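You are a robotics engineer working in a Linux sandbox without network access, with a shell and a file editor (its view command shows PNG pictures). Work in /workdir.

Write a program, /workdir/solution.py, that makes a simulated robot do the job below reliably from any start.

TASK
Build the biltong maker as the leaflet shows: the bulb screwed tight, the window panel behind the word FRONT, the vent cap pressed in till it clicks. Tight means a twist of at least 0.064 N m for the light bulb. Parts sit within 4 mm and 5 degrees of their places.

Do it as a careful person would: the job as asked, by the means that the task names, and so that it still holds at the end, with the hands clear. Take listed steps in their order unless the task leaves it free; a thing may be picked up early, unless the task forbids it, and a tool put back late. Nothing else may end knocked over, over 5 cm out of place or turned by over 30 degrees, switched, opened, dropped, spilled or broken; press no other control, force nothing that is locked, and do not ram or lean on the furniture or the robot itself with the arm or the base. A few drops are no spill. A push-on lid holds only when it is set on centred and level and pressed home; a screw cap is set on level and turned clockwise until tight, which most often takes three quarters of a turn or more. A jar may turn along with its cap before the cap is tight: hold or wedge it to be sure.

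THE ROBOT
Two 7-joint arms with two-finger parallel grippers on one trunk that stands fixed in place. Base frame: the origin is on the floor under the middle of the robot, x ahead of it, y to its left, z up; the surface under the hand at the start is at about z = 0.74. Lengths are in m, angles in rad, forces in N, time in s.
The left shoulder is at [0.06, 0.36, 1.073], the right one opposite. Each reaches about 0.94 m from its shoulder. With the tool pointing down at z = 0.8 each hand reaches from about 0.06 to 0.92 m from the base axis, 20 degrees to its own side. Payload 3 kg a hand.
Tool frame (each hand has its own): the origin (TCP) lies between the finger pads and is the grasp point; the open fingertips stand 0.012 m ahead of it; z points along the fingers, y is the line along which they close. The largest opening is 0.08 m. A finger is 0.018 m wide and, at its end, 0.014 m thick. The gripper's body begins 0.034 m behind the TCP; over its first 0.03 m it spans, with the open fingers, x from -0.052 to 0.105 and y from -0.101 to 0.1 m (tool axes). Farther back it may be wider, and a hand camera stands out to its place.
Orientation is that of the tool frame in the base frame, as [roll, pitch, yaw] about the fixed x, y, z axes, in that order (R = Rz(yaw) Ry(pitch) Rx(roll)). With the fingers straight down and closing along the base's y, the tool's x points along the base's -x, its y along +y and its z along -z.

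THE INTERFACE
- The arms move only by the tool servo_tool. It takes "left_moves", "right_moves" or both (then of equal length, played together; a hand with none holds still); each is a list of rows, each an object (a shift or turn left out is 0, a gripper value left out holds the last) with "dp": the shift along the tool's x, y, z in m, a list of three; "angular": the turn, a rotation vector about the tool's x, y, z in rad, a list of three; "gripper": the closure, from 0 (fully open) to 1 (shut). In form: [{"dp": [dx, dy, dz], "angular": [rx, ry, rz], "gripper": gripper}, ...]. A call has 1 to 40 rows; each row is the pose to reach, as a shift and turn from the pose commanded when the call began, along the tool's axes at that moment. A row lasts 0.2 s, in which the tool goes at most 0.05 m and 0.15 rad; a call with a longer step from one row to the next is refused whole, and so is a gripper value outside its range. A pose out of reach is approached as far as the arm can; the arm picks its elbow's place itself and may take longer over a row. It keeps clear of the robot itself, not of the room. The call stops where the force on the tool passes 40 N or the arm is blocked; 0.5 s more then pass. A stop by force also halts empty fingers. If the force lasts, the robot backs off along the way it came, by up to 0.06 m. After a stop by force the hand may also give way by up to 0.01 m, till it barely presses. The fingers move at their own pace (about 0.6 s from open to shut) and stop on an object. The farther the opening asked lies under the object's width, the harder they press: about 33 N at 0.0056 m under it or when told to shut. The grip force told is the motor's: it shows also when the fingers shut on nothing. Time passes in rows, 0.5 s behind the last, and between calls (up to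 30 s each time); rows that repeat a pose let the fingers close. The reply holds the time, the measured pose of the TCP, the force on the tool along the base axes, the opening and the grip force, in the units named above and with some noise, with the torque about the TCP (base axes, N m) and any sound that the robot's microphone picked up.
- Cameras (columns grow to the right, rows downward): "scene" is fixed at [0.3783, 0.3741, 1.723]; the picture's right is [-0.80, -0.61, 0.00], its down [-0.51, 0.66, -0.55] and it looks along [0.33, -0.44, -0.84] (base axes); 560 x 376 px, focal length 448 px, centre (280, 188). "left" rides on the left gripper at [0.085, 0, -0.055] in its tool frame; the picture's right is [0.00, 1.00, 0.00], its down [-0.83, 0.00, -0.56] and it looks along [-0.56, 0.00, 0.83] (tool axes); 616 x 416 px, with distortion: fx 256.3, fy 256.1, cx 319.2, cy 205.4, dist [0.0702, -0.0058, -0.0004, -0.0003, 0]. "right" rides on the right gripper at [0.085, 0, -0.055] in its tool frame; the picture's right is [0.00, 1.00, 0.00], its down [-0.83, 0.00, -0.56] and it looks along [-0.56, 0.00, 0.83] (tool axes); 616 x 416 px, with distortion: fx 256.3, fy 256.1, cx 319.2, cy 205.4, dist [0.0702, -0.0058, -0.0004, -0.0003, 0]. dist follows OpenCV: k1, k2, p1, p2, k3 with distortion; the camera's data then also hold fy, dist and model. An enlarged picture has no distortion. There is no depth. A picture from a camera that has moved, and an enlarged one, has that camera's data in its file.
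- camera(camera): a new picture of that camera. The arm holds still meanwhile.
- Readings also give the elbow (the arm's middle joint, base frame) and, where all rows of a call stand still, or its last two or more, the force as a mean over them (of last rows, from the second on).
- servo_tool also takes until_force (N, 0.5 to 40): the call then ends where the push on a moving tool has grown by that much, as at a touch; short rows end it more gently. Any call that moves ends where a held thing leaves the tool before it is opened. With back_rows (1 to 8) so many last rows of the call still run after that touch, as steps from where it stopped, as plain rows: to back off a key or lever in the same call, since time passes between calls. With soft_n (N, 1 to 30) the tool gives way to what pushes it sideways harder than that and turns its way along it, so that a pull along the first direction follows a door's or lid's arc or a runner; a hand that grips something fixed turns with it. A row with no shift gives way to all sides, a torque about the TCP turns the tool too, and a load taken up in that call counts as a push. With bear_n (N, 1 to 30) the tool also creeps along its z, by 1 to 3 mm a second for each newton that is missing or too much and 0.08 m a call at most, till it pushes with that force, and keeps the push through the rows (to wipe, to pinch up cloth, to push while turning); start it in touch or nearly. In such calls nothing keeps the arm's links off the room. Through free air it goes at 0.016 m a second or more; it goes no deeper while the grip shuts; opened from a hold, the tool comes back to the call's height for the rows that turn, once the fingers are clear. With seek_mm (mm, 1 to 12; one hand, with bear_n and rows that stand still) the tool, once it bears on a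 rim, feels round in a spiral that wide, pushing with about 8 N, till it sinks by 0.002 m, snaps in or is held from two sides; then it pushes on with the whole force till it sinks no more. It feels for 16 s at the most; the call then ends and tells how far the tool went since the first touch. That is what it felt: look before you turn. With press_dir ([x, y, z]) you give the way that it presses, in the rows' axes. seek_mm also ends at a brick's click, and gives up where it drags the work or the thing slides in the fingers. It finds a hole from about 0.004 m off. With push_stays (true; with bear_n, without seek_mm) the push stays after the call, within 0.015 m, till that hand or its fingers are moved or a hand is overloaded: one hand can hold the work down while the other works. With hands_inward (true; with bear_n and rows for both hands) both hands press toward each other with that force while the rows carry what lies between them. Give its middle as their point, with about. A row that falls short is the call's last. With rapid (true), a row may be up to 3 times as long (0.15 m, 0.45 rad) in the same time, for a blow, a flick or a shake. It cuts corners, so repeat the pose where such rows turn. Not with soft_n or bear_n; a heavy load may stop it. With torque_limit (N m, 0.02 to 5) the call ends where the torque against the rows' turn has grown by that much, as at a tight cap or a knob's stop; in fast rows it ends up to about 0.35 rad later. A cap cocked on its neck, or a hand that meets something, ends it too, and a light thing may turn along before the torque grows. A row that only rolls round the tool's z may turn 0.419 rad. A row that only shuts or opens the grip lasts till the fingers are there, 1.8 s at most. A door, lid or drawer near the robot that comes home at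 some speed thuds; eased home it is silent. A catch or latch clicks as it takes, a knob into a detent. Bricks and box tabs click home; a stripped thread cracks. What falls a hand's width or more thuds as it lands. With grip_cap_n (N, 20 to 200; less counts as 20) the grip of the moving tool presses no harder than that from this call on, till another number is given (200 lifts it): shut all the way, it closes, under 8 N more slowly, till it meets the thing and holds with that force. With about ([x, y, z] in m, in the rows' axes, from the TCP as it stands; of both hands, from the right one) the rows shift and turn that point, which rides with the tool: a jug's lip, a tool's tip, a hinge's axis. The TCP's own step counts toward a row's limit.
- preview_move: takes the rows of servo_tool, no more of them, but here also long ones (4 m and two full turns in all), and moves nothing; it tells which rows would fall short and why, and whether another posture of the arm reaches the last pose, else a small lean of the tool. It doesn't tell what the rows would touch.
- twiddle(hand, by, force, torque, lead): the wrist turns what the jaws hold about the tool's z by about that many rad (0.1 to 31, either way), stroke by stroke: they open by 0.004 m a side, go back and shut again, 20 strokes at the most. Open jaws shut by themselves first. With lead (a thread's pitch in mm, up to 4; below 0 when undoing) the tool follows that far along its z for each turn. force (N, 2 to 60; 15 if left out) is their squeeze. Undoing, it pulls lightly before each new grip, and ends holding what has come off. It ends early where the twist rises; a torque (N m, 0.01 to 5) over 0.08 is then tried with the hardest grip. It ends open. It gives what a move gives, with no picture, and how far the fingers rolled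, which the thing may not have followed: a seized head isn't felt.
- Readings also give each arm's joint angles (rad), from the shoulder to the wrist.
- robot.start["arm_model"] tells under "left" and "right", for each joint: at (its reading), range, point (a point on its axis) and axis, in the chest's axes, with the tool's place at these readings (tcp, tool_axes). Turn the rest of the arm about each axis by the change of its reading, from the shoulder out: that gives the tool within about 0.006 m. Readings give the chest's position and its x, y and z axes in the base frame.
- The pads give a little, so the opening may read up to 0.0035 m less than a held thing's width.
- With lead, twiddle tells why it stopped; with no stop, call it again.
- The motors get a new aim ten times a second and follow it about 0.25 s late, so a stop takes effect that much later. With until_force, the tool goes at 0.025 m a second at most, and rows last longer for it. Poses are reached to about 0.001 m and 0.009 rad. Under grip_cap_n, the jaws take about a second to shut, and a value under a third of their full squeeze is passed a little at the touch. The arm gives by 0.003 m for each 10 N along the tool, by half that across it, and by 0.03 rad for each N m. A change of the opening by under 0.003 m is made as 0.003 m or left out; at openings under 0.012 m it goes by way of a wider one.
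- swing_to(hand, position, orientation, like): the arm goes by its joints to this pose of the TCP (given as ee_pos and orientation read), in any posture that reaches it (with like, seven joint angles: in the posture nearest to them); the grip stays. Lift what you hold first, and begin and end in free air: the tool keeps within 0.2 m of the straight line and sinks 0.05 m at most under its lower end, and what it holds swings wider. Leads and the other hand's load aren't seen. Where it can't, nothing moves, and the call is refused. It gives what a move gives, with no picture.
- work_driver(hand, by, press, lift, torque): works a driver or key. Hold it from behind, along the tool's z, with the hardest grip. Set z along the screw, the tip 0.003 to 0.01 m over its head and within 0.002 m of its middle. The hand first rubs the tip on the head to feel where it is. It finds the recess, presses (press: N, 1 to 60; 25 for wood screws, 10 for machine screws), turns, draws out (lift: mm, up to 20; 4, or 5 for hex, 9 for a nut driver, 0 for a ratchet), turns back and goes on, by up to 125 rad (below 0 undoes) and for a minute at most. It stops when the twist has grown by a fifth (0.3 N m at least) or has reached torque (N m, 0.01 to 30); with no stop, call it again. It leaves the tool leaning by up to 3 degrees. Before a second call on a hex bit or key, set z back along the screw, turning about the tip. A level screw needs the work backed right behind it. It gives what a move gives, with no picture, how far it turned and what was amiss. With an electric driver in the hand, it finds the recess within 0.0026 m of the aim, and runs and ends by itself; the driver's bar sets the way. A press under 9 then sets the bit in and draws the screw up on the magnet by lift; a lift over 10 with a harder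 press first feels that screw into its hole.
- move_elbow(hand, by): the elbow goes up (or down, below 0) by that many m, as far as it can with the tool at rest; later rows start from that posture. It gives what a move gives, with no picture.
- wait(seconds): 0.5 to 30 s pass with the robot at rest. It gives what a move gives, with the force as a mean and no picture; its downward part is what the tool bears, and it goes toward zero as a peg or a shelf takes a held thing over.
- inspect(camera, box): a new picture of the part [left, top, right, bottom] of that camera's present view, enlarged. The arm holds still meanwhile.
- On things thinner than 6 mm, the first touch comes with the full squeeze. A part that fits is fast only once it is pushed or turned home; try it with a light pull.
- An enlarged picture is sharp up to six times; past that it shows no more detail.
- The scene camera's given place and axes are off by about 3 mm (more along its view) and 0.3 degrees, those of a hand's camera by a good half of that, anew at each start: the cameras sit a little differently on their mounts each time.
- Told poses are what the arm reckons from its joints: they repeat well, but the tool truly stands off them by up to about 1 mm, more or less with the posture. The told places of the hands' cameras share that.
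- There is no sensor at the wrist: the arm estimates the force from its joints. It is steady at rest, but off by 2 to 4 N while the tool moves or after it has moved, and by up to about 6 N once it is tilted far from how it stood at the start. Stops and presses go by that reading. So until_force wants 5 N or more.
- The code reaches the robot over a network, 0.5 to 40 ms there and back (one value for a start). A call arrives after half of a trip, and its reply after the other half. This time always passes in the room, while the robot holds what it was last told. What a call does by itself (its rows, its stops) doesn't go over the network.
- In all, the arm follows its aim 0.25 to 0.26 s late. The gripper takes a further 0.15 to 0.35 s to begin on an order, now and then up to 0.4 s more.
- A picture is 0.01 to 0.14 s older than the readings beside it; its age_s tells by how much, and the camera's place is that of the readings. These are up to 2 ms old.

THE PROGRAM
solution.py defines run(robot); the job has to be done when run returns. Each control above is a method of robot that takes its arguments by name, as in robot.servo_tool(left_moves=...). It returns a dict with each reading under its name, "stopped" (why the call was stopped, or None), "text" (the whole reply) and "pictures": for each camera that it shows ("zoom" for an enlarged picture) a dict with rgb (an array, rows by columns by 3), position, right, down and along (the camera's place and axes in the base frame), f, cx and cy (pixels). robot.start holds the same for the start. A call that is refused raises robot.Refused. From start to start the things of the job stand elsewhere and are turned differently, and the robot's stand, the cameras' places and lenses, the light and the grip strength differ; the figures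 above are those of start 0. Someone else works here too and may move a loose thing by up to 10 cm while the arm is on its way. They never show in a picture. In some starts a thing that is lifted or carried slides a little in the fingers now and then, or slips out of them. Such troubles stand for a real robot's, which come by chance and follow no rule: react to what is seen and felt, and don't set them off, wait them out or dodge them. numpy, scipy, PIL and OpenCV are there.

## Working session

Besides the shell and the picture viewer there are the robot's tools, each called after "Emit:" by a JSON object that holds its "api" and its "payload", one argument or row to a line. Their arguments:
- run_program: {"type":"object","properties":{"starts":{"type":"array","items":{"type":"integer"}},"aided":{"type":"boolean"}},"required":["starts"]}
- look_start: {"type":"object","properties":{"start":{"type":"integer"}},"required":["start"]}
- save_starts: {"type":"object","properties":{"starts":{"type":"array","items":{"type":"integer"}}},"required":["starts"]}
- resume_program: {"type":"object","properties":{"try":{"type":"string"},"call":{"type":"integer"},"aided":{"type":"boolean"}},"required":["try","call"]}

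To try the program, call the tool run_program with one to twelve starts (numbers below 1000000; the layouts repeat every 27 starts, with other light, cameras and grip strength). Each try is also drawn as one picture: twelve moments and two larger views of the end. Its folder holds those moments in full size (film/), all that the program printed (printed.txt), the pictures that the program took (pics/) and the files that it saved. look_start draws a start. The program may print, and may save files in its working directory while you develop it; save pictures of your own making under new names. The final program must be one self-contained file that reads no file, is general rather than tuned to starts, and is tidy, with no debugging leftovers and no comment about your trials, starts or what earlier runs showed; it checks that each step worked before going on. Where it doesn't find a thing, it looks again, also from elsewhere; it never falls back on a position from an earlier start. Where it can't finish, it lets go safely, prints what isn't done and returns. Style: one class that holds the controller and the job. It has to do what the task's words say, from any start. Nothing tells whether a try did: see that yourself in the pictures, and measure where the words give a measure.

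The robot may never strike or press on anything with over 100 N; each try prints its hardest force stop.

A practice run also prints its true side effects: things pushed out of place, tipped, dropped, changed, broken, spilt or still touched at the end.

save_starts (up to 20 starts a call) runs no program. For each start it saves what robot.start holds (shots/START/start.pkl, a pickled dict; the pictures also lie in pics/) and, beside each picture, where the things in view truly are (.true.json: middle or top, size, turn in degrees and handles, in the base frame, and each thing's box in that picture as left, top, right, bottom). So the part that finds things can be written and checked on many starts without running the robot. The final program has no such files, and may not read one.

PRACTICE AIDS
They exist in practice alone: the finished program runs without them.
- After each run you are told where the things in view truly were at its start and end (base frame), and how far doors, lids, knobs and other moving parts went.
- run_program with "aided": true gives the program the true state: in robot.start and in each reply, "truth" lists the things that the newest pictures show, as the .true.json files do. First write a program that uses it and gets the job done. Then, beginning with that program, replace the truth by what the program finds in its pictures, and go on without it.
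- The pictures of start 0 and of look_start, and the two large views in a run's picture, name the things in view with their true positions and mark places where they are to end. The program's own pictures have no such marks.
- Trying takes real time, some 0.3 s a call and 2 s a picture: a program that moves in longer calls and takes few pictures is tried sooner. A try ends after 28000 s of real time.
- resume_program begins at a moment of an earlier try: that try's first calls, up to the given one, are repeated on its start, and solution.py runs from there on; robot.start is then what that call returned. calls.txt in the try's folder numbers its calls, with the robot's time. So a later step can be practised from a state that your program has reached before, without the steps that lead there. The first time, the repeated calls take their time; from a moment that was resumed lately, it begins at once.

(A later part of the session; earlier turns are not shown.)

```bash
cd /workdir && cat src/50_handle.py src/60_job.py
```

```text
    # Handling

    def strain(self, hand, poses, width, things):
        """A cost for how near the worst tool pose along the first axis comes to the limits."""
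        things = things + self.arm_at(OTHER[hand], tool(PARK[OTHER[hand]]))
        spare, body, tip = self.margins(hand, poses.reshape(-1, 4, 4), width, things)
        cost = shortfall(spare, 0.04) + shortfall(body, 0.012) + shortfall(tip, 0.003)
        return cost.reshape(poses.shape[:-2]).max(0)

    def passing_costs(self, kind, giver):
        """For each meeting place and each two grips, the cost of passing a panel to the other hand."""
        how = HANDLING[kind]
        if id(how) not in self.passes:
            costs = []
            for poses in np.array(MEETINGS)[:, None] @ how.grips:
                limbs = self.limbs("right", poses)
                gaps = np.array([np.min([clearance(places, boxes, self.arm_at("left", pose))
                                         for places, boxes in limbs], 0) for pose in poses])
                left, right = (shortfall(arm_links(hand, self.shoulders[hand], poses)[0], 0.04)
                               for hand in HANDS)
                costs.append(left[:, None] + right + shortfall(gaps - 0.005, 0.02))
            self.passes[id(how)] = np.array(costs)
        costs = self.passes[id(how)]
        return HANDOVER + how.costs + (costs if giver == "left" else costs.transpose(0, 2, 1))

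    def plan(self, item, way, things):
        """The best way to get a part through the poses of the way, the last one being its seat.

        It gives the cost, the hand and grip that take the part, the hand and grip that place it,
        and the spin with which it goes into the seat.
        """
        how = HANDLING[item.kind]
        grips = how.grips
        palm = clearance(item.pose @ grips, hand_boxes(how.opening)[:5], [item])
        costs = how.costs + shortfall(palm, 0.008)
        taken = np.concatenate([[item.pose @ grips @ shift(z=-STANDOFF), item.pose @ grips],
                                lifting(item)[:, None] @ grips])
        placed = np.array(way)[:, None, None] @ how.spins[:, None] @ grips
        placed = np.concatenate([placed, placed[-1:] @ shift(z=-RETREAT / 2)])
        take = {hand: self.strain(hand, taken, how.opening, things) for hand in HANDS}
        if self.hand_with(item):
            take = {hand: np.full(len(grips), np.inf) for hand in HANDS}
            take[self.hand_with(item)][np.abs(grips - item.pivot).sum((1, 2)).argmin()] = 0
        place = {hand: self.strain(hand, placed, how.opening, things) for hand in HANDS}
        plans = []
        for giver, taker in (*zip(HANDS, HANDS), *OTHER.items()):
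            if giver == taker:
                link = np.where(np.eye(len(grips)), 0, np.inf)[None]
            elif item.kind in PANELS and min(plan.cost for plan in plans) > HANDOVER:
                link = self.passing_costs(item.kind, giver)
            else:
                break
            total = (costs + take[giver])[:, None] + link + place[taker].min(0)
            meeting, first, second = np.unravel_index(total.argmin(), total.shape)
            plans.append(SimpleNamespace(
                cost=total.min(), giver=giver, first=grips[first], meeting=MEETINGS[meeting], hand=taker,
                grip=grips[second], spin=how.spins[place[taker][:, second].argmin()]))
        return min(plans, key=lambda plan: plan.cost)

    def grasp(self, hand, item, grip, sigma):
        """Goes to the part, looks where exactly it is, and shuts the fingers on it."""
        how = HANDLING[item.kind]
        onward = [] if self.held[OTHER[hand]] else lifting(item) @ grip
        self.travel(hand, item.pose @ grip @ shift(z=-STANDOFF), item.pose @ grip, *onward)
        near = item.shape.skin[np.linalg.norm(item.shape.skin - grip[:3, 3], axis=1) < 0.3]
        if not self.refit([self.look(hand, apply(item.pose, near))], (item, sigma)):
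            raise RuntimeError(f"the {item.kind} is not where it was seen")
        self.set_width(hand, how.opening)
        goal = item.pose @ grip
        self.move(hand, goal @ shift(z=-0.035), step=0.012)
        if self.move(hand, goal, step=0.005, until_force=10):
            self.call("servo_tool", **{hand + "_moves": [{"gripper": 1}] * 3}, grip_cap_n=how.force)
        if self.now["stopped"] or abs(self.width(hand) - how.width + 0.001) > 0.004:
            self.release(hand, how.opening)
            raise RuntimeError(f"the fingers didn't get round the {item.kind}")
        if not self.hand_with(item):
            item.home = item.pose
        item.gripped, item.pivot = self.width(hand), grip.copy()
        self.held = {hand: item, OTHER[hand]: None}

    def release(self, hand, opening):
        """Opens the fingers and draws them back."""
        self.forget_hold(hand)
        self.set_width(hand, opening)
        self.move(hand, self.pose(hand) @ shift(z=-RETREAT), step=0.012)

    def fetch(self, item, entry, path):
        """Takes a part in by the poses of the entry, so that it can go on along the path."""
        plan = self.plan(item, entry + path, self.others(item))
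        if plan.cost >= FORBIDDEN:
            raise RuntimeError(f"there is no way to get the {item.kind} to its place")
        if not self.hand_with(item):
            self.grasp(plan.giver, item, plan.first, STANDING if item.kind in PANELS else ROUGHLY)
            for pose, step in zip(lifting(item), (0.006, 0.016)):
                self.move(plan.giver, pose @ item.pivot, step=step)
        if plan.hand != plan.giver:
            self.travel(plan.giver, plan.meeting @ item.pivot, plan.meeting @ item.pivot)
            self.grasp(plan.hand, item, plan.grip, SLID)
            self.release(plan.giver, HANDLING[item.kind].opening + 0.02)
        course = np.array(entry + path[-1:]) @ plan.spin @ item.pivot
        self.travel(plan.hand, *course, course[-1] @ shift(z=-RETREAT))
        self.move(plan.hand, *course[:-1], step=0.012)
        return plan.hand, plan.spin

    def sight(self, hand, anchors, directions):
        """Looks at the held part and at what it goes into, with both cameras, and fits them."""
        item, side = self.held[hand], SIDE[hand]
        parts = [item, *(anchor for anchor, _ in anchors)]
        distance = 0.2 + np.ptp(item.shape.skin[:, 2]) * 0.6
        views = [self.look(hand)]
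        views += [self.observe(OTHER[hand], skin_of(item), side * azimuth, elevation, distance,
                               skin_of(*parts)) for azimuth, elevation in directions]
        self.refit(views, (item, HELD), *anchors)
        slid = thing(item.kind, item.pose)
        slid.pivot = item.pivot
        fit(views, [(slid, SLID)], self.others(item), self.mounts)
        if slid.quality > item.quality + 0.08:
            item.pose, item.pivot = slid.pose, inverse(slid.pose) @ self.pose(hand)
            self.refit(views, (item, HELD), *anchors)
        if min(item.quality, max(anchor.quality for anchor, _ in anchors)) < FOUND:
            raise RuntimeError(f"the {item.kind} or its seat is not where it should be")

    def insert(self, hand, poses):
        """Takes the held part through the poses till it bears, and tells whether it is then down.

        On its way down it stops at a light touch; sideways it may push a little harder.
        """
        def sinking(leg):
            way = leg[1][:3, 3] - leg[0][:3, 3]
            return -way[2] > np.linalg.norm(way[:2])

        item = self.held[hand]
        goals = [pose @ item.pivot for pose in (*poses, shift(z=-0.003) @ poses[-1])]
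        self.move(hand, goals[0], step=0.008)
        for downward, legs in groupby(zip(goals, goals[1:]), sinking):
            stops = [end for _, end in legs]
            if not self.move(hand, *stops, step=0.004, until_force=6 if downward else 12):
                break
        return self.pose(hand)[2, 3] - goals[-2][2, 3] < HANDLING[item.kind].drop

    def install(self, item, entry, path, anchors, directions, across):
        """Fetches a part and sets it into its seat; gives the hand, which still holds it.

        path gives the poses into the seat for a grip; the part is seen from the directions, as
        azimuths toward the holding hand and elevations, at the entry's last pose. Where it doesn't
        go down, it is seen anew and tried a little to either side, across.
        """
        hand, spin = self.fetch(item, entry, path(np.eye(4)))
        for nudge in (0, 1, -1, 2, -2):
            self.sight(hand, anchors, directions)
            poses = path(spin @ item.pivot)
            aside = shift(*poses[-1][:3, :3] @ np.multiply(across, nudge))
            if self.insert(hand, [aside @ pose @ spin for pose in poses]):
                return hand
            rise = shift(z=poses[0][2, 3] - item.pose[2, 3])
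            self.move(hand, rise @ self.pose(hand), entry[-1] @ spin @ item.pivot, step=0.006)
        raise RuntimeError(f"the {item.kind} doesn't go into its seat")

    def confirm(self, hand, item, seat, anchors):
        """Lets go of a part that is set down, and checks that it has settled in its seat."""
        self.release(hand, HANDLING[item.kind].opening)
        parts = [item, *(anchor for anchor, _ in anchors)]
        views = [self.look(eye, skin_of(*parts)) for eye in HANDS]
        if not self.seated(item, seat, anchors, views):
            views += self.look_round(item, [(30, 50), (-30, 50)])
            if not self.seated(item, seat, anchors, views):
                raise RuntimeError(f"the {item.kind} has not settled in its seat")

    def seated(self, item, seat, anchors, views):
        """Whether the views show a part in its seat; if so, it counts as built in from now on."""
        self.refit(views, (item, SET_DOWN), *anchors)
        found = inverse(self.base.pose) @ item.pose
        seat = min(seat @ HANDLING[item.kind].spins, key=lambda pose: np.abs(pose - found).sum())
        off = np.abs(found[:3, 3] - seat[:3, 3]) / (1, 2 if item.kind == "rod" else 1, 1)
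        axes = [2] if item.shape.period == 0 else [1] if item.kind == "rod" else [0, 2]
        askew = angle_between(found[:3, axes].T, seat[:3, axes].T).max()
        if item.quality > FOUND and (off < SEATED_SHIFT).all() and askew < SEATED_TURN:
            item.seat = seat
        return item.seat is not None

    def put_back(self, hand):
        """Sets the held part down where it was taken from, or on what it meets above that place."""
        item = self.held[hand]
        way = np.array([*lifting(thing(item.kind, item.home))[::-1], item.home]) @ item.pivot
        self.travel(hand, *way)
        self.move(hand, *way[1:], step=0.005, until_force=6)
        self.release(hand, HANDLING[item.kind].opening)

    def set_down(self, hand):
        """Lowers the held part till it bears on whatever is below, and lets go."""
        item = self.held[hand]
        self.move(hand, shift(z=TABLE - skin_of(item)[:, 2].min()) @ self.pose(hand), step=0.005, until_force=6)
        self.release(hand, HANDLING[item.kind].opening)

    # The job

    def on_base(self, item, points=(0, 0, 0)):
        """Points of a thing, in the base's frame."""
        return apply(inverse(self.base.pose) @ item.pose, points)

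    def anchors(self, *kinds):
        """The base and the panels of these kinds that stand in it, with how far they may be off."""
        panels = [(panel, LEANING) for panel in self.all_of(*kinds) if panel.seat is not None]
        return [(self.base, NEARLY), *panels]

    def screw_bulb(self, bulb):
        seat = shift(z=SOCKET_TOP - 0.019)

        def over(height):
            return self.base.pose @ shift(z=SOCKET_TOP + height)

        def path(_):
            return [over(0.004), *swaying(over(-0.005), 0.0015, 0.0015), over(-0.008), over(-0.01)]

        hand = self.install(bulb, [over(0.09), over(0.012)], path, self.anchors(),
                            [(25, 25), (-25, 35)], (0.002, 0, 0))
        self.forget_hold(hand)
        tight = any("torque" in (self.call("twiddle", hand=hand, by=25, torque=0.18, lead=2.8)["stopped"] or "")
                    for _ in range(4))
        bulb.pose = self.base.pose @ seat
        self.confirm(hand, bulb, seat, self.anchors())
        if not tight:
            bulb.seat = None
            raise RuntimeError("the bulb has not come tight")

    def lay_pan(self, pan):
        seat = shift(z=UPRIGHT_TOP)

        def path(grip):
            place, edge = self.base.pose @ seat, (0.05 * np.sign(grip[0, 3]), 0, 0)
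            return [*edge_first(place, edge, 7, PEG_TOP - UPRIGHT_TOP, 0.004, 0.0013), place]

        entry = [self.base.pose @ shift(z=PEG_TOP + 0.025)]
        hand = self.install(pan, entry, path, self.anchors(), [(30, 25), (90, 35)], (0.0015, 0, 0))
        self.confirm(hand, pan, seat, self.anchors())

    def stand_wide(self, panel):
        end = 1 if panel.kind == "back" else -1
        lean = 15 * (end * self.base.pose[0, 0] > 0)
        seat = wide_seat(end)

        def place(out=0.0, up=0.0, inward=0.0):
            return self.base.pose @ seat @ shift(0, out, up) @ turn("x", inward)

        def path(grip):
            edge = (WIDE_HALF * np.sign(grip[0, 3]), 0, 0)
            over, *inside = edge_first(place(), edge, 2, BASE_TOP - GROOVE_FLOOR, 0.003, 0.001)
            return [over, *swaying(shift(z=-0.004) @ over), *inside,
                    place(0, 0.005), place(0.0016, 0.003, 0.5), place(0.0016, 0, 0.5)]

        entry = [place(0.025, 0.145, lean), place(0.012, 0.085, lean / 2), place(0.004, 0.042)]
        hand = self.install(panel, entry, path, self.anchors(), [(45, 25), (90, 30)], (0, 0.001, 0))
        self.move(hand, shift(*place()[:3, 1] * 0.002) @ self.pose(hand), step=0.002)
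        self.confirm(hand, panel, seat, self.anchors())

    def stand_gauze(self, panel, end):
        seat = gauze_seat(end)

        def place(along=0.0, out=0.0, up=0.0):
            return self.base.pose @ seat @ shift(along, -out, up)

        def path(grip):
            lead, up = np.sign(grip[0, 3]), BASE_TOP - GROOVE_FLOOR + 0.005
            corner = (lead * GAUZE_HALF, PANEL_HALF, 0)
            stops = [(-0.003, 0.016, 6, 9), (-0.003, 0, 6, 9), (0.0015, 0, 6, 9), (0.0015, 0, 0, 9), (0, 0, 0, 9)]
            poses = [place(lead * along, out, up) @ about(corner, turn("z", lead * yaw) @ turn("x", lean))
                     for along, out, yaw, lean in stops]
            return [*poses, *swaying(shift(z=-0.0045) @ poses[-1]), place(0, 0, up - 0.009) @ turn("x", 6),
                    place(0, 0, up - 0.011), place(0, 0, 0.005), place(0, -0.0012, 0.003), place(0, -0.0012)]

        entry = [place(0, 0.045, 0.045) @ turn("x", 5)]
        anchors = self.anchors("back", "window")
        hand = self.install(panel, entry, path, anchors, [(60, 50), (0, 25)], (0, 0.001, 0))
        self.confirm(hand, panel, seat, anchors)

    def taking_cost(self, rod, things):
        return self.plan(rod, [shift(z=0.06) @ rod.pose], things).cost

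    def hanging_cost(self, rod, things, base_pose):
        """What it would cost to take this rod from among these things once the panels stand."""
        return self.plan(rod, [base_pose @ rod_seat(0)], things + [walls(base_pose)]).cost

    def clear_base(self):
        """Draws the base back if a rod lies so close by it that the fingers can't get round that."""
        rods = self.all_of("rod")
        if max(self.taking_cost(rod, self.others(*rods)) for rod in rods) >= FORBIDDEN:
            self.drag_base(self.base_place(self.base_start[:3, 3] + (0.025, 0, 0), self.others(self.base)))

    def work_place(self):
        """Where the base is to stand: where it is, unless that is hard to reach."""
        if self.base.pose[0, 3] < EASY_REACH + 0.01:
            return self.base.pose
        return self.base_place((EASY_REACH, *self.base.pose[1:3, 3]), self.others(self.base, *self.all_of("rod")))

    def make_room(self, rod):
        """Lays a rod aside if the hand couldn't get at it once the panels stand."""
        rods, goal = self.rods_by_distance(), self.work_place()
        taken_before = rods[:[other is rod for other in rods].index(True) + 1]
        if self.hand_with(rod) or self.hanging_cost(rod, self.others(self.base, *taken_before), goal) > 1.2:
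            self.lay_aside(rod, self.free_place(rod, goal))

    def draw_base_near(self):
        if np.linalg.norm(self.work_place() - self.base.pose) > 0.005:
            self.drag_base(self.work_place())

    def rods_by_distance(self):
        """The loose rods, the farthest from the base first."""
        rods = [rod for rod in self.all_of("rod") if rod.seat is None]
        return sorted(rods, key=lambda rod: -np.linalg.norm(self.on_base(rod)))

    def base_place(self, wish, things):
        """The free place nearest to the wish to which the base may be moved from its first one."""
        steps = np.array([step for step in product(np.arange(-0.04, 0.041, 0.002), repeat=2)
                          if np.hypot(*step) < BASE_PLAY])
        places = np.array([shift(*step) @ self.base_start for step in steps])
        gaps = clearance(places, box(0.085, 0.125, (0.001, BASE_TOP))[None], things)
        away = np.linalg.norm((places[:, :3, 3] - wish), axis=1)
        return places[(away + 0.01 * shortfall(gaps - 0.002, 0.002)).argmin()]

    def drag_base(self, goal):
        plan = self.plan(self.base, [goal], self.others(self.base))
        self.grasp(plan.hand, self.base, plan.grip, NEARLY)
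        self.move(plan.hand, goal @ plan.grip, step=0.003, until_force=15)
        self.release(plan.hand, HANDLING["base"].opening + 0.01)
        middle = apply(self.base.pose, [(0, 0, BASE_TOP)])
        views = [self.observe(plan.hand, middle, azimuth, 60, 0.3, skin_of(self.base)) for azimuth in (30, -30)]
        if not self.refit(views, (self.base, ROUGHLY)):
            raise RuntimeError("the base is not where it was put")

    def free_place(self, rod, base_pose):
        """A nearby spot of bare table to which a rod can be taken, and from which it can be hung."""
        xs, ys = (np.arange(low, high, 0.02) for low, high in WORKSPACE)
        places = np.array([shift(x, y, TABLE + ROD_RADIUS) @ turn("z", yaw)
                           for x, y, yaw in product(xs, ys, (0, 90))])
        room, things = box(0.04, ROD_HALF + 0.03, ROD_RADIUS), self.others(rod)
        spots = np.array([apply(place, box_skin(room, 0.02))[:, :2] for place in places])
        bare = plan_view(self.views, "table", TABLE, spots).mean(1) > 0.93
        places = places[bare & (clearance(places, room[None], things) > 0)]
        grips = np.array([tool((0, 0, 0.02), yaw) for yaw in (90, -90)])[:, None]
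        around, over = things + [walls(base_pose)], base_pose @ shift(z=BOX_TOP)
        costs = np.min([self.strain(hand, (places @ grips)[None], OPEN, around)
                        + self.strain(hand, (over @ grips)[None], OPEN, []).min()
                        for hand in HANDS], axis=(0, 1))
        costs += np.linalg.norm(places[:, :3, 3] - rod.pose[:3, 3], axis=1)
        for place in places[np.argsort(costs)[:90:3]]:
            if (self.hanging_cost(thing("rod", place), things, base_pose) < 1.5
                    and self.plan(rod, [place], things).cost < FORBIDDEN):
                return place
        raise RuntimeError("there is no way to get a rod from beside the base")

    def lay_aside(self, rod, place):
        hand, spin = self.fetch(rod, [shift(z=0.03) @ place], [place])
        self.insert(hand, [shift(z=height) @ place @ spin for height in (0.012, 0.003)])
        self.release(hand, HANDLING["rod"].opening + 0.004)
        rod.pose = place

    def hang_rod(self, rod, notch):
        seat = rod_seat(notch)

        def path(grip):
            faces = [self.on_base(panel, (0, PANEL_HALF, PANEL_HEIGHT))[1] for panel in self.all_of("gauze")]
            place, play = self.base.pose @ seat @ shift(y=np.mean(faces)), np.ptp(faces) / 2 - ROD_HALF
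            pushed_back = np.sign(faces) * np.maximum(np.abs(faces), ROD_HALF)
            final = self.base.pose @ seat @ shift(y=pushed_back.mean())
            edge = (0, ROD_HALF * (1 if grip[1, 2] > 0 else -1), 0)
            poses = edge_first(place, edge, 6, PANEL_HEIGHT - NOTCH_FLOOR, 0.005 - play, 0.002 + abs(play))
            return [*poses, final @ shift(z=0.015), final]

        entry = [self.base.pose @ seat @ shift(z=0.05)]
        hand = self.install(rod, entry, path, self.anchors("gauze"), [(0, 30)], (0.001, 0, 0))
        self.confirm(hand, rod, seat, self.anchors("gauze"))

    def put_lid(self, lid):
        seat = shift(z=BOX_TOP - LID_RIM)

        def path(_):
            faces = [(0, y, PANEL_HEIGHT) for y in (-PANEL_HALF, PANEL_HALF)]
            tops = np.vstack([self.on_base(panel, faces) for panel in self.all_of(*PANELS)])[:, :2]
            lead = np.where(tops.max(0) + tops.min(0) > 0, 1, -1)
            near, far = (tops * lead).max(0) - LID_INNER, (tops * lead).min(0) + LID_INNER
            dipped = about((*lead * LID_INNER, LID_RIM), turn("y", 4 * lead[0]) @ turn("x", -2.5 * lead[1]))
            wide, snug = lead * (near + 0.005), lead * (np.minimum(near, far) - (0.003, 0.0015))
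            stops = [(wide, 0.014), (wide, 0.004), (snug, 0.004), ((0, 0), 0.003), ((0, 0), 0)]
            poses = [self.base.pose @ seat @ shift(*place, up) for place, up in stops]
            return [*(pose @ dipped for pose in poses[:3]), *poses[2:]]

        entry = [self.base.pose @ shift(z=BOX_TOP + 0.04)]
        hand = self.install(lid, entry, path, self.anchors(*PANELS), [(60, 5), (0, 10)], (0.001, 0.001, 0))
        self.confirm(hand, lid, seat, self.anchors(*PANELS))

    def press_cap(self, cap):
        lid = self.all_of("lid")[0]
        lid_seat, collar = lid.seat, shift(z=COLLAR_TOP)

        def path(_):
            return [lid.pose @ collar @ shift(z=height) for height in (0.004, -0.004)]

        def clicked():
            return any("snap" in sound or "click" in sound for sound in self.sounds)

        entry, anchors = [lid.pose @ collar @ shift(z=0.012)], [(self.base, NEARLY), (lid, NEARLY)]
        self.sounds = []
        hand = self.install(cap, entry, path, anchors, [(75, 15), (0, 15)], (0.0015, 0, 0))
        self.call("servo_tool", **{hand + "_moves": [{}] * 15}, bear_n=28)
        if not clicked():
            self.release(hand, HANDLING["cap"].opening)
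            self.set_width(hand, 0)
            top = apply(lid.pose @ collar, (0, 0, CAP_TOP + FINGERTIP))
            fingers = tool(top, tool_angles(hand, self.pose(hand))[3])
            self.move(hand, shift(z=0.01) @ fingers, step=0.01)
            self.move(hand, shift(z=-CAP_SPIGOT) @ fingers, step=0.004, until_force=6)
            self.call("servo_tool", **{hand + "_moves": [{}] * 15}, bear_n=30)
            self.move(hand, shift(z=0.01) @ self.pose(hand), step=0.005)
        self.confirm(hand, cap, lid_seat @ collar @ shift(z=-CAP_SPIGOT), anchors)
        if not clicked():
            cap.seat = None
            raise RuntimeError("the cap has not clicked")
```

```bash
cd /workdir && cat src/70_steps.py src/90_run.py; cat dbg.py e10.py e12.py build.sh; cat w/data.py w/a5.py
```

```text
    def loose(self, kind):
        return next(item for item in self.all_of(kind) if item.seat is None)

    def steps(self):
        """The steps of the job in the leaflet's order, each with the part that it moves."""
        yield self.survey, None
        yield self.clear_base, None
        for rod in self.rods_by_distance():
            yield self.make_room, rod
        yield self.draw_base_near, None
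        yield self.screw_bulb, self.loose("bulb")
        yield self.lay_pan, self.loose("pan")
        for kind in ("back", "window"):
            yield self.stand_wide, self.loose(kind)
        for end in (-1, 1):
            yield partial(self.stand_gauze, end=end), self.loose("gauze")
        for notch in (1, -1, 0):
            yield partial(self.hang_rod, notch=notch), self.rods_by_distance()[0]
        yield self.put_lid, self.loose("lid")
        yield self.press_cap, self.loose("cap")

    def succeeds(self, action, *arguments):
        try:
            action(*arguments)
        except (RuntimeError, self.robot.Refused) as trouble:
            print(f"Trouble: {trouble}.")
            return False
        return True

    def attempt(self, step, part):
        """Does a step, looking the table over anew after each mishap; tells whether it got done."""
        for count in range(ATTEMPTS):
            if count and step != self.survey and not self.succeeds(self.find_again, part):
                continue
            if self.succeeds(step, *([part] if part else [])):
                return True
        return False

    def build(self):
        self.rise()
        all(self.attempt(step, part) for step, part in self.steps())
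        self.finish()

    def finish(self):
        """Lets go of whatever is still held, takes the hands away and tells how the job stands."""
        for hand in HANDS:
            if self.held[hand] and not self.succeeds(self.put_back, hand) and self.held[hand]:
                self.succeeds(self.set_down, hand)
        for hand in HANDS:
            self.succeeds(self.park, hand)
        left = [kind for kind, count in PARTS.items()
                if sum(item.seat is not None for item in self.all_of(kind)) < count]
        print(f"Not done: {', '.join(left)}." if left else "The biltong maker is built.")


def run(robot):
    Builder(robot).build()


# ---- development only ----
import pickle, os, time, traceback
import builtins, sys
_file = open('log.txt', 'w', buffering=1)
_truth = open('truth.txt', 'w', buffering=1) if _file is not sys.stdout else sys.stdout
def print(*a, **k): builtins.print(*a, file=_file)
def say(*a): builtins.print(*a); print(*a)
def oops():
    print(traceback.format_exc()); builtins.print(traceback.format_exc().strip().split('\n')[-1])
np.set_printoptions(suppress=True, linewidth=200)
_log = {'n': 0, 'pics': 0}
def show(it):
    e = Rotation.from_matrix(it.pose[:3, :3]).as_euler('ZYX', degrees=True)
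    return f"{it.kind} {np.round(it.pose[:3,3],4)} ypr {np.round(e,2)} q {it.quality:.2f}"
def mm(T):
    v = untwist(T); return f"{np.round(v[:3]*1e3,1)}mm {np.round(np.degrees(v[3:]),2)}deg"
def overlay(view, items, others):
    im = np.clip(view.light - 8, 0, 255).astype('u1'); eye = view.camera[:3, 3]
    for k, it in enumerate(items):
        lines = apply(it.pose, lines_of(it, eye))
        if not len(lines): continue
        hid = hidden(eye, lines.mean(1), [*items, *others, *view.hands]) | (apply(inverse(view.camera), lines.mean(1))[:, 2] < 0.03)
        a = lines[:, 0] * .7 + lines[:, 1] * .3; b = lines[:, 0] * .3 + lines[:, 1] * .7
        for p, q in zip(project(view, a)[~hid], project(view, b)[~hid]):
            f = lambda x: tuple(np.clip(np.round(x * 16), -1e6, 1e6).astype(int).tolist())
            cv2.line(im, f(p), f(q), [(255,0,0),(0,255,0),(255,0,255),(255,255,0),(0,255,255)][k % 5], 1, cv2.LINE_AA, 4)
    return im
def slim(it):
    return dict(kind=it.kind, pose=it.pose.copy(), pivot=getattr(it, 'pivot', None), seat=getattr(it, 'seat', None), boxes=it.shape.boxes if it.kind == 'obstacle' else None)
def fat(d):
    if d['kind'] == 'obstacle': return obstacle(d['pose'], *d['boxes'])
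    it = thing(d['kind'], d['pose'].copy()); it.pivot = d['pivot'].copy(); it.seat = d.get('seat'); return it
_Builder = Builder
def INJECT(b, hand): return np.eye(4)
class Builder(_Builder):
    def call(self, name, **a):
        self.calls = getattr(self, 'calls', 0) + 1; widths = {h: self.width(h) for h in HANDS if self.held[h]}
        try: r = super().call(name, **a)
        except RuntimeError: print(f'   [{self.calls}] {name} LOST', self.now['stopped'], self.now['text'].count('heard'), self.sounds[-1:]); raise
        for h, w in widths.items():
            if abs(self.width(h) - w) > 0.0004: print(f'   [{self.calls}] {name} WIDTH {h} {w} -> {self.width(h)}')
        extra = [l for l in r['text'].split('\n') if l.strip() and not l.startswith(('t:', 'hardest', 'stops so', 'left_', 'right_', 'chest', 'left joints', 'right joints', 'stopped in'))]
        if name != 'inspect' and (r['stopped'] or extra):
            h = a.get('hand') or ('left' if 'left_moves' in a else 'right')
            print(f'   [{self.calls}] {name} {h}: STOP={str(r["stopped"])[:75]} F={r[h+"_contact_force"]} w={r[h+"_width"]}', extra)
        if name == 'inspect': self.note_truth(r)
        return r
    def look(self, hand, points=None):
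        v = super().look(hand, points); _log['pics'] += 1; v.n = _log['pics']; v.truth = self.now.get('truth'); return v
    def go(self, hand, goal, things):
        t = time.process_time(); super().go(hand, goal, things)
        print(f'  [{self.calls}] t={self.now["t"]:.0f} go {hand} {np.round(tool_angles(hand, goal), 2)} elbow y {self.now[hand+"_elbow"][1]:.2f} sw {57*linkage(self.models[hand], np.array(self.now[hand + "_joint angles"]))[2][3,2]:.0f} cpu {time.process_time()-t:.1f}')
    def route(self, hand, goal, things):
        r = super().route(hand, goal, things)
        if r[1] > 0: print('   route lack', hand, round(r[1], 4), np.round(tool_angles(hand, self.pose(hand)), 2), '->', np.round(tool_angles(hand, goal), 2))
        return r
    def refit(self, views, *loose, **k):
        _log['n'] += 1; n = _log['n']; items = [i for i, _ in loose]; before = [i.pose.copy() for i in items]
        os.makedirs('fits', exist_ok=True)
        pickle.dump(dict(views=[{**{a: b for a, b in vars(v).items() if a not in ('light', 'maps', 'hands')}, 'hands': [slim(h) for h in v.hands]} for v in views],
                         loose=[(slim(i), s) for i, s in loose], fixed=[slim(o) for o in self.others(*items)], mounts=dict(self.mounts)), open(f'fits/{n:03d}.pkl', 'wb'))
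        ok = super().refit(views, *loose, **k)
        for i, b in zip(items, before): print(f'  [{self.calls}] fit{n} {show(i)} moved {mm(inverse(b) @ i.pose)}')
        ims = [overlay(v, items, self.others(*items)) for v in views[-3:]]; h = min(i.shape[0] for i in ims)
        cv2.imwrite(f'fits/{n:03d}.jpg', np.hstack([i[:h] for i in ims])[..., ::-1], [1, 88])
        return ok
    def dump(self, name='state.pkl'):
        pickle.dump(dict(things=[{**slim(t), 'extra': {k: v for k, v in vars(t).items() if k not in ('shape', 'pose', 'pivot', 'kind')}} for t in self.things], room=[slim(t) for t in self.room], mounts=self.mounts,
                         start={k: v for k, v in self.now.items() if k != 'pictures'}, calls=self.calls, base_start=self.base_start, views=getattr(self,'views',[]) if name in ('s0.pkl','s1.pkl') else [], lenses=self.lenses,
                         held={h: next((k for k, t in enumerate(self.things) if t is i), None) for h, i in self.held.items()}), open(name, 'wb'))
    def load(self, name):
        d = pickle.load(open(name, 'rb')); self.things = [fat(t) for t in d['things']]; self.room = [fat(t) for t in d['room']]; self.mounts = d['mounts']
        for t, e in zip(self.things, d['things']): vars(t).update(e['extra'])
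        self.base = self.all_of('base')[0]; self.calls = d['calls']; self.views = d.get('views', []); self.base_start = d.get('base_start', self.base.pose)
        self.held = {h: None if k is None else self.things[k] for h, k in d.get('held', dict.fromkeys(HANDS)).items()}
    def plan(self, item, way, things):
        t = time.process_time(); p = super().plan(item, way, things)
        g = lambda G: np.round(np.r_[G[:3, 3] * 1e3, tool_angles('right', G)[3:]]).astype(int).tolist()
        print(f'PLAN {item.kind} cost {p.cost:.2f} {p.giver} {g(p.first)}' + (f' -> {p.hand} {g(p.grip)}' if p.hand != p.giver else ''), 'spin', round(heading(p.spin)), f'cpu {time.process_time()-t:.1f}')
        return p
    def insert(self, hand, poses):
        poses = [p @ INJECT(self, hand) for p in poses]; r = super().insert(hand, poses); print(f'  [{self.calls}] insert -> {r}', mm(inverse(poses[-1]) @ self.held[hand].pose)); return r
    def seated(self, item, seat, anchors, views):
        ok = super().seated(item, seat, anchors, views); found = inverse(self.base.pose) @ item.pose
        seat = min(seat @ HANDLING[item.kind].spins, key=lambda pose: np.abs(pose - found).sum())
        print('CONFIRM', item.kind, ok, mm(inverse(seat) @ found), f'q {item.quality:.2f}'); return ok
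    def succeeds(self, action, *a):
        try: action(*a)
        except (RuntimeError, self.robot.Refused) as e:
            say(f'TROUBLE [{self.calls}]', e); print(''.join(traceback.format_tb(e.__traceback__)[1:-1])); self.troubles = getattr(self, 'troubles', 0) + 1
            self.dump(f'fail{self.troubles}.pkl'); return False
        return True
    def follow_up(self, item, views):
        before = item.pose; ok = super().follow_up(item, views)
        if not ok or item.pose is not before: print('  follow_up', ok, show(item), 'moved', mm(inverse(before) @ item.pose))
        return ok
    def note_truth(self, r):
        known = self.__dict__.setdefault('truth', [])
        for t in r.get('truth', []):
            if not any(u['name'] == t['name'] and np.linalg.norm(np.subtract(u['centre'], t['centre'])) < 0.002 and abs((u['tilt'] or 0) - (t['tilt'] or 0)) < 2 for u in known):
                known.append(t); builtins.print(f'[{self.calls}]', t['name'], t['centre'], 'yaw', t['yaw'], 'tilt', t['tilt'], file=_truth)
    def mark(self, name):
        self.dump(name + '.pkl'); print(f'==== {name} call {self.calls} t={self.now["t"]:.0f}')
NAMES = 'survey clear room0 room1 room2 near bulb pan back window g0 g1 r0 r1 r2 lid cap'.split()
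def job(b, first=0, last=99):
    "the steps from first on"
    try:
        if first: b.loose = lambda kind: None; b.rods_by_distance = lambda: [None] * 3
        steps = b.steps()
        for k in range(first): next(steps)
        if first: del b.loose, b.rods_by_distance
        for k, (step, part) in enumerate(steps, first):
            if k > last: return
            if not b.attempt(step, part): say('FAILED', NAMES[k]); break
            b.mark('s%d' % k); print('====', NAMES[k])
        b.finish(); say('not seated:', [t.kind for t in b.things if t.seat is None and t.kind in PARTS], f'calls {b.calls} t {b.now["t"]:.0f}')
    except Exception: oops(); b.dump('crash.pkl')
def resume(robot, path):
    d = pickle.load(open(path, 'rb')); first = pickle.load(open('/workdir/shots/0/start.pkl', 'rb'))
    class R:
        start = {**d['start'], **robot.start, 'pictures': d.get('lenses', first['pictures'])}
        def __getattr__(s, k): return getattr(robot, k)
    b = Builder(R()); b.load(path); return b
def run(robot):
    b=Builder(robot); b.rise(); job(b)
RUN,K='028_start27',10
def run(robot):
    job(resume(robot,f'/workdir/runs/{RUN}/s{K}.pkl'),K+1)
#!/bin/bash
# ./build.sh [experiment.py]  -> solution.py ; also lib.py (without run) for offline tests
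cd /workdir
cat $(ls src/[0-8]*.py) > lib.py
if [ -n "$1" ]; then cat lib.py dbg.py "$1" > solution.py; else cat lib.py src/90_run.py > solution.py; fi
python3 -m py_compile solution.py
"all logged fits of a run, with their pictures"
import sys,pickle,glob,json,re
sys.path.insert(0,'/workdir')
from off import *
import viz
from PIL import Image
P=builtins.print
class Run:
    def __init__(s,name):
        s.dir='/workdir/runs/'+name;s.name=name;s.pics=sorted(glob.glob(s.dir+'/pics/*zoom.png'));s.cache={}
        s.log=open(s.dir+'/log.txt').read().split('\n');s.call={}
        for l in s.log:
            m=re.match(r'\s*\[(\d+)\] fit(\d+) ',l)
            if m: s.call[int(m[2])]=int(m[1])
        s.truth=[]
        for l in open(s.dir+'/truth.txt'):
            m=re.match(r'\[(\d+)\] (.*) (\[.*\]) yaw (\S+) tilt (\S+)',l);s.truth.append((int(m[1]),m[2],np.array(eval(m[3])),float(m[4]),float(m[5])))
    def view(s,v):
        if v['n'] not in s.cache:
            rgb=np.array(Image.open(s.pics[v['n']-1]).convert('RGB'));s.cache[v['n']]=cv2.GaussianBlur(rgb.astype(np.float32),(0,0),0.6)+8
        w=SimpleNamespace(**v);w.maps={};w.light=s.cache[v['n']];w.hands=[fat(h) for h in v['hands']];return w
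    def fit(s,n):
        d=pickle.load(open(f'{s.dir}/fits/{n:03d}.pkl','rb'))
        return [s.view(v) for v in d['views']],[(fat(i),g) for i,g in d['loose']],[fat(o) for o in d['fixed']],d['mounts']
    def true(s,name,call):
        return [t for t in s.truth if t[1]==name and t[0]<=call][-1]
RUNS=sorted(d.split('/')[-1] for d in glob.glob('/workdir/runs/0[3-9]*_start*') if d.split('/')[-1]>'031' and os.path.exists(d+'/fits/001.pkl'))
"the survey's search on logged overview pictures, against the truth"
from data import *
from multiprocessing import Pool
NM={'base':'grooved base','lid':'vented lid','holder':'panel holder','pan':'drip pan','rest':'rod rest','rod':'hanging rod','bulb':'light bulb','cap':'vent cap'}
def one(name):
    r=Run(name);V,L,F,M=r.fit(1);V=V[6:];b=offline(r.dir+('/s0.pkl' if os.path.exists(r.dir+'/s0.pkl') else '/fail1.pkl'));b.things=[];out=name
    for v in V: v.camera=v.tool@b.mounts[v.hand]@v.lens
    for kind in ("base", "lid", "holder", "pan", "rest", "rod", "rod", "rod", "bulb", "cap"):
        it=b.search(V,kind,b.things)
        if not it: out+=f' {kind} NONE';continue
        b.things.append(it);T=[t for t in r.truth if t[1]==NM[kind] and t[0]<20]
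        e=min(np.linalg.norm(t[2][:2]-it.pose[:2,3]) for t in T);out+=f' {kind[:2]} {e*1e3:.0f}/{it.quality*100:.0f}/{likeness(V,it)*100:.0f}'
        if kind=='holder': b.things+=b.in_slots(it,'window')
    return out
if __name__=='__main__':
    for o in Pool(2).map(one,sys.argv[1:] or RUNS): P(o)
```

```bash
cd /workdir && sed -i "s#and os.path.exists(d+'/fits/001.pkl'))#and (os.path.exists(d+'/s0.pkl') or os.path.exists(d+'/fail1.pkl')) and os.path.exists(d+'/fits/001.pkl'))#" w/data.py && ./build.sh e10.py && cd w && time OMP_NUM_THREADS=1 python3 a5.py; cat ../off.py sim.py all.sh
```

```text
031_start54 ba 1/73/91 li 2/61/96 ho 2/68/72 pa 2/56/99 re 2/38/97 ro 2/49/98 ro 2/38/99 ro 2/37/98 bu 2/56/96 ca 1/40/100
031_start55 ba 1/78/86 li 1/65/91 ho 1/68/69 pa 1/53/99 re 2/41/93 ro 2/43/99 ro 1/41/98 ro 1/41/99 bu 1/59/99 ca 1/56/100
031_start56 ba 1/74/89 li 2/59/94 ho 1/74/76 pa 3/50/100 re 0/40/93 ro 1/52/95 ro 3/40/97 ro 3/40/97 bu 0/61/94 ca 2/38/100
031_start57 ba 2/75/91 li 2/65/91 ho 2/74/76 pa 3/63/100 re 1/39/98 ro 1/53/99 ro 2/39/99 ro 3/36/98 bu 3/61/95 ca 2/40/100
031_start58 ba 0/73/86 li 1/57/95 ho 0/69/69 pa 2/55/99 re 1/42/97 ro 1/48/99 ro 2/38/100 ro 2/36/99 bu 0/65/95 ca 1/42/86
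031_start59 ba 0/69/89 li 1/61/95 ho 1/62/78 pa 6/58/100 re 0/43/98 ro 1/53/96 ro 2/41/99 ro 0/39/100 bu 0/60/95 ca 1/36/100
031_start60 ba 1/77/87 li 1/70/91 ho 1/68/68 pa 1/56/99 re 0/41/84 ro 2/47/98 ro 3/46/98 ro 3/43/98 bu 1/60/98 ca 1/58/99
031_start61 ba 1/73/90 li 4/66/90 ho 1/62/73 pa 2/47/99 re 0/39/84 ro 3/42/98 ro 2/37/99 ro 3/38/95 bu 1/47/94 ca 1/37/100
032_start62 ba 1/74/88 li 1/61/92 ho 1/63/65 pa 4/48/100 re 1/49/96 ro 1/54/99 ro 1/47/100 ro 2/47/99 bu 1/59/98 ca 1/51/100
032_start63 ba 1/78/90 li 1/69/90 ho 1/66/69 pa 2/55/99 re 1/42/83 ro 3/44/98 ro 3/42/99 ro 2/42/93 bu 1/56/97 ca 1/54/99
032_start64 ba 0/74/88 li 0/72/82 ho 1/65/74 pa 1/53/91 re 1/41/79 ro 1/41/94 ro 1/39/91 ro 2/35/95 bu 0/59/94 ca 1/41/98
032_start65 ba 1/74/87 li 1/64/87 ho 1/62/70 pa 2/55/98 re 1/40/81 ro 2/39/99 ro 1/36/98 ro 4/34/98 bu 1/54/98 ca 2/54/99
032_start66 ba 1/75/88 li 1/69/90 ho 1/60/66 pa 3/54/100 re 0/47/93 ro 0/47/94 ro 3/40/97 ro 2/37/98 bu 1/57/99 ca 0/55/99
032_start67 ba 1/69/90 li 2/60/93 ho 1/62/72 pa 3/56/100 re 0/40/92 ro 0/38/99 ro 2/37/100 ro 2/36/99 bu 0/54/97 ca 1/39/98
032_start68 ba 1/69/86 li 2/55/92 ho 1/65/83 pa 4/50/99 re 1/44/95 ro 3/48/94 ro 1/45/99 ro 3/36/98 bu 1/54/98 ca 2/45/100
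032_start69 ba 1/71/89 li 0/67/85 ho 1/59/71 pa 1/59/99 re 2/38/83 ro 1/41/99 ro 1/36/98 ro 2/32/99 bu 1/52/96 ca 2/37/99
032_start70 ba 0/68/87 li 0/56/82 ho 1/63/82 pa 2/50/94 re 1/42/87 ro 1/39/98 ro 1/37/98 ro 2/34/97 bu 1/54/98 ca 1/46/99
032_start71 ba 1/68/87 li 0/55/92 ho 1/66/83 pa 6/49/98 re 2/37/97 ro 1/42/98 ro 1/34/99 ro 1/34/98 bu 1/54/99 ca 2/47/99
032_start72 ba 0/69/91 li 1/58/91 ho 0/58/69 pa 3/56/100 re 0/39/91 ro 1/39/99 ro 1/38/99 ro 2/35/98 bu 1/54/94 ca 1/34/99
032_start73 ba 1/72/89 li 1/59/94 ho 1/73/84 pa 3/52/100 re 1/43/98 ro 0/44/99 ro 1/36/99 ro 2/35/98 bu 1/58/96 ca 1/49/99
"offline helpers: a Builder on a kinematic fake robot"
import sys,pickle,os,glob
sys.path.insert(0,'/workdir')
src=open('/workdir/lib.py').read()+open('/workdir/dbg.py').read().replace("open('log.txt', 'w', buffering=1)","sys.stdout")
exec(compile(src,'sol','exec'),globals())
class Fake:
    Refused=ValueError
    def __init__(s,start):
        s.start=dict(start);s.now=dict(start);s.now['text']='';s.now['stopped']=None;s.paths=[]
    def T(s,h): return shift(*s.now[h+'_ee_pos'])@turn('xyz',np.degrees(s.now[h+'_orientation']))
    def put(s,h,T):
        s.now[h+'_ee_pos']=T[:3,3].tolist();s.now[h+'_orientation']=Rotation.from_matrix(T[:3,:3]).as_euler('xyz').tolist()
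    def servo_tool(s,left_moves=None,right_moves=None,**k):
        for h,rows in(('left',left_moves),('right',right_moves)):
            if not rows: continue
            assert len(rows)<=40
            A=s.T(h);prev=np.eye(4)
            for r in rows:
                D=twist(np.r_[r.get('dp',[0,0,0]),r.get('angular',[0,0,0])]);e=untwist(inverse(prev)@D);prev=D
                assert np.linalg.norm(e[:3])<=0.05 and np.linalg.norm(e[3:])<=0.15,e
                if 'gripper' in r: s.now[h+'_width']=0.08*(1-r['gripper'])
            s.put(h,A@D);s.now['t']+=0.2*len(rows)+0.5
        return dict(s.now)
def offline(path):
    d=pickle.load(open(path,'rb'));st=dict(d['start']);st['pictures']=pickle.load(open('/workdir/shots/0/start.pkl','rb'))['pictures']
    b=Builder(Fake(st));b.load(path);return b
def last(s): return sorted(glob.glob(f'/workdir/runs/*_start{s}'))[-1]
"runs the real steps on a kinematic robot with perfect vision"
from dry import world,plan_view
from off import *
import off,time
off.plan_view=plan_view
off.fit=lambda *a,**k:None
_B=Builder.__mro__[1]
class Sim(_B):
    log=False
    def __init__(s,robot):
        super().__init__(robot);s.now['stopped']=None;s.calls=0;s.notes=[];s.swings=0;s.worst={};s.step=''
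    def say(s,*a):
        if s.log: builtins.print('   ',*a)
    def watch(s,h,postures):
        things=s.others(s.held[h])+s.room+s.arm(OTHER[h])
        g=min(clearance(p,b,things).min() for p,b in links_at(h,s.models[h],postures))
        if g<s.worst.get(s.step,(1,))[0]:
            names=[t.kind for t in s.others(s.held[h])]+['table','room','stand','HAND','WRIST','ARM']
            L=links_at(h,s.models[h],postures);c=min((clearance(p,b,[t]).min(),n,ln) for t,n in zip(things,names) for (p,b),ln in zip(L,('wrist','arm')))
            who=sys._getframe(4).f_code.co_name
            s.worst[s.step]=(g,f'{h[0]}.{c[2]}-{c[1]}@{who}',s.calls)
            if g<0: s.say('TIGHT',round(g*1e3),s.worst[s.step][1],np.round(tool_angles(h,linkage(s.models[h],postures[-1])[0]),2),np.round(tool_angles(OTHER[h],s.pose(OTHER[h])),2))
    def call(s,name,**a):
        s.calls+=1;n=s.now=dict(s.now);n['stopped']=None;s.sounds.append('heard: snap')
        if name=='servo_tool':
            for h in HANDS:
                rows=a.get(h+'_moves')
                if not rows: continue
                A=s.pose(h);P=[A];prev=np.eye(4)
                assert len(rows)<=40
                for r in rows:
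                    D=twist(np.r_[r.get('dp',[0,0,0]),r.get('angular',[0,0,0])]);e=untwist(inverse(prev)@D);prev=D
                    assert np.linalg.norm(e[:3])<=0.05 and np.linalg.norm(e[3:])<=0.15,e
                    P.append(A@D)
                    if 'gripper' in r: n[h+'_width']=max(0.08*(1-r['gripper']),s.target if r['gripper']==1 else 0)
                m=s.models[h];Q=joints_along(m,s.joints(h),np.array(P))[0];s.watch(h,Q)
                T=linkage(m,Q[-1])[0]@inverse(linkage(m,Q[0])[0])@A
                err=untwist(inverse(P[-1])@T)
                if np.linalg.norm(err[:3])<.003 and np.linalg.norm(err[3:])<.02: T=P[-1]
                else: s.notes.append(f'short {s.step} {h} {mm(inverse(P[-1])@T)}')
                n[h+'_joint angles']=Q[-1].tolist();n[h+'_ee_pos']=T[:3,3].tolist();n[h+'_orientation']=Rotation.from_matrix(T[:3,:3]).as_euler('xyz').tolist()
                n['t']+=.2*len(rows)+.5
        elif name=='swing_to':
            h=a['hand'];s.swings+=1;s.watch(h,[np.array(a['like'])]);n[h+'_joint angles']=a['like'];n['t']+=1.5;s.say('swing',h,round(swivel_of(s.models[h],s.joints(h))))
        elif name=='twiddle': n['stopped']='the twist at the wrist rose to the torque asked for'
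        for h,i in s.held.items():
            if i: i.pose=s.pose(h)@inverse(i.pivot)
        return n
    def look(s,*a,**k): s.calls+=1
    def refit(s,views,*loose,**k):
        for i,_ in loose: i.quality=.6;i.spread=np.zeros(6)
        return True
    def grasp(s,hand,item,grip,*a,**k):
        s.target=HANDLING[item.kind].width-.001;return super().grasp(hand,item,grip,*a,**k)
    def go(s,hand,goal,things):
        s.say('go',hand,np.round(tool_angles(hand,s.pose(hand)),2),'->',np.round(tool_angles(hand,goal),2));t=time.process_time()
        super().go(hand,goal,things);sw=swivel_of(s.models[hand],s.joints(hand));s.say('   sw',round(sw),np.round(s.joints(hand),2),'cpu',round(time.process_time()-t,1))
    def best_swing(s,hand,path,*a):
        r=super().best_swing(hand,path,*a)
        if r[0]>.003: s.say('  best_swing',hand,len(path),np.round(r[:2],3),np.round(s.joints(hand),2),'miss',round(joints_along(s.models[hand],r[2][-1],path)[1],3),np.round(tool_angles(hand,path[-1]),2))
        return r
    def route(s,hand,goal,things):
        r=super().route(hand,goal,things)
        if r[1]>0:
            path=s.path_to(hand,*r[0]);m=s.margins(hand,path,s.width(hand),things,s.held[hand])
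            s.say('  route lack',round(r[1],3),np.round(r[0][1:-1],2).tolist(),*[np.round(v[::3]*1e3).astype(int) for v in m])
        return r
    def vantage(s,*a,**k):
        r=super().vantage(*a,**k);s.say('vantage cost',round(r[1],2));return r
    def plan(s,*a,**k):
        p=super().plan(*a,**k);g=lambda G:np.round(np.r_[G[:3,3]*1e3,tool_angles('right',G)[3:]]).astype(int).tolist();s.say('PLAN',a[0].kind,round(p.cost,2),p.giver,g(p.first),p.hand,g(p.grip));return p
    def confirm(s,hand,item,seat,*a,**k):
        item.pose=shift(z=(s.base.pose@seat)[2,3]-item.pose[2,3])@item.pose
        P=item.pose;s.release(hand,HANDLING[item.kind].opening);item.pose=P
        found=inverse(s.base.pose)@item.pose
        item.seat=min(seat@HANDLING[item.kind].spins,key=lambda p:np.abs(p-found).sum());item.pose=s.base.pose@item.seat
off.print=lambda *a,**k:None
def sim(s,log=(),stop=99):
    t=time.process_time();b=world(s,Sim);res='ok'
    b.rise()
    for k,(f,part) in enumerate(b.steps()):
        if k==0: continue
        if k>stop: break
        b.step=NAMES[k];b.log=k in log
        try: f(*([part] if part else []))
        except RuntimeError as e: res=f'FAIL {k} {NAMES[k]} {e}';break
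    else:
        b.step='park'
        try:
            for h in HANDS: b.park(h)
        except RuntimeError as e: res=f'FAIL park {e}'
    tight={k:f'{g*1e3:.0f} {h}' for k,(g,h,c) in b.worst.items() if g<0.002}
    builtins.print(f'{s:2d}',np.round(b.base.pose[:2,3],3),res,'calls',b.calls,'swings',b.swings,f't {b.now["t"]:.0f} cpu {time.process_time()-t:.0f}',tight,b.notes[:3],flush=True)
    return b
if __name__=='__main__':
    a=sys.argv[1:]
    if '-' in a: sim(int(a[0]),list(map(int,a[2:])))
    else:
        for s in map(int,a): sim(s)
#!/bin/bash
export OMP_NUM_THREADS=1 OPENBLAS_NUM_THREADS=1
echo ${@:-$(seq 0 26)} | tr ' ' '\n' | xargs -P2 -n1 python3 ${SIM:-sim.py} > all.txt 2>&1
sort -n all.txt | cut -c1-${W:-260}
real	0m54.679s
user	1m38.223s
sys	0m0.689s
```

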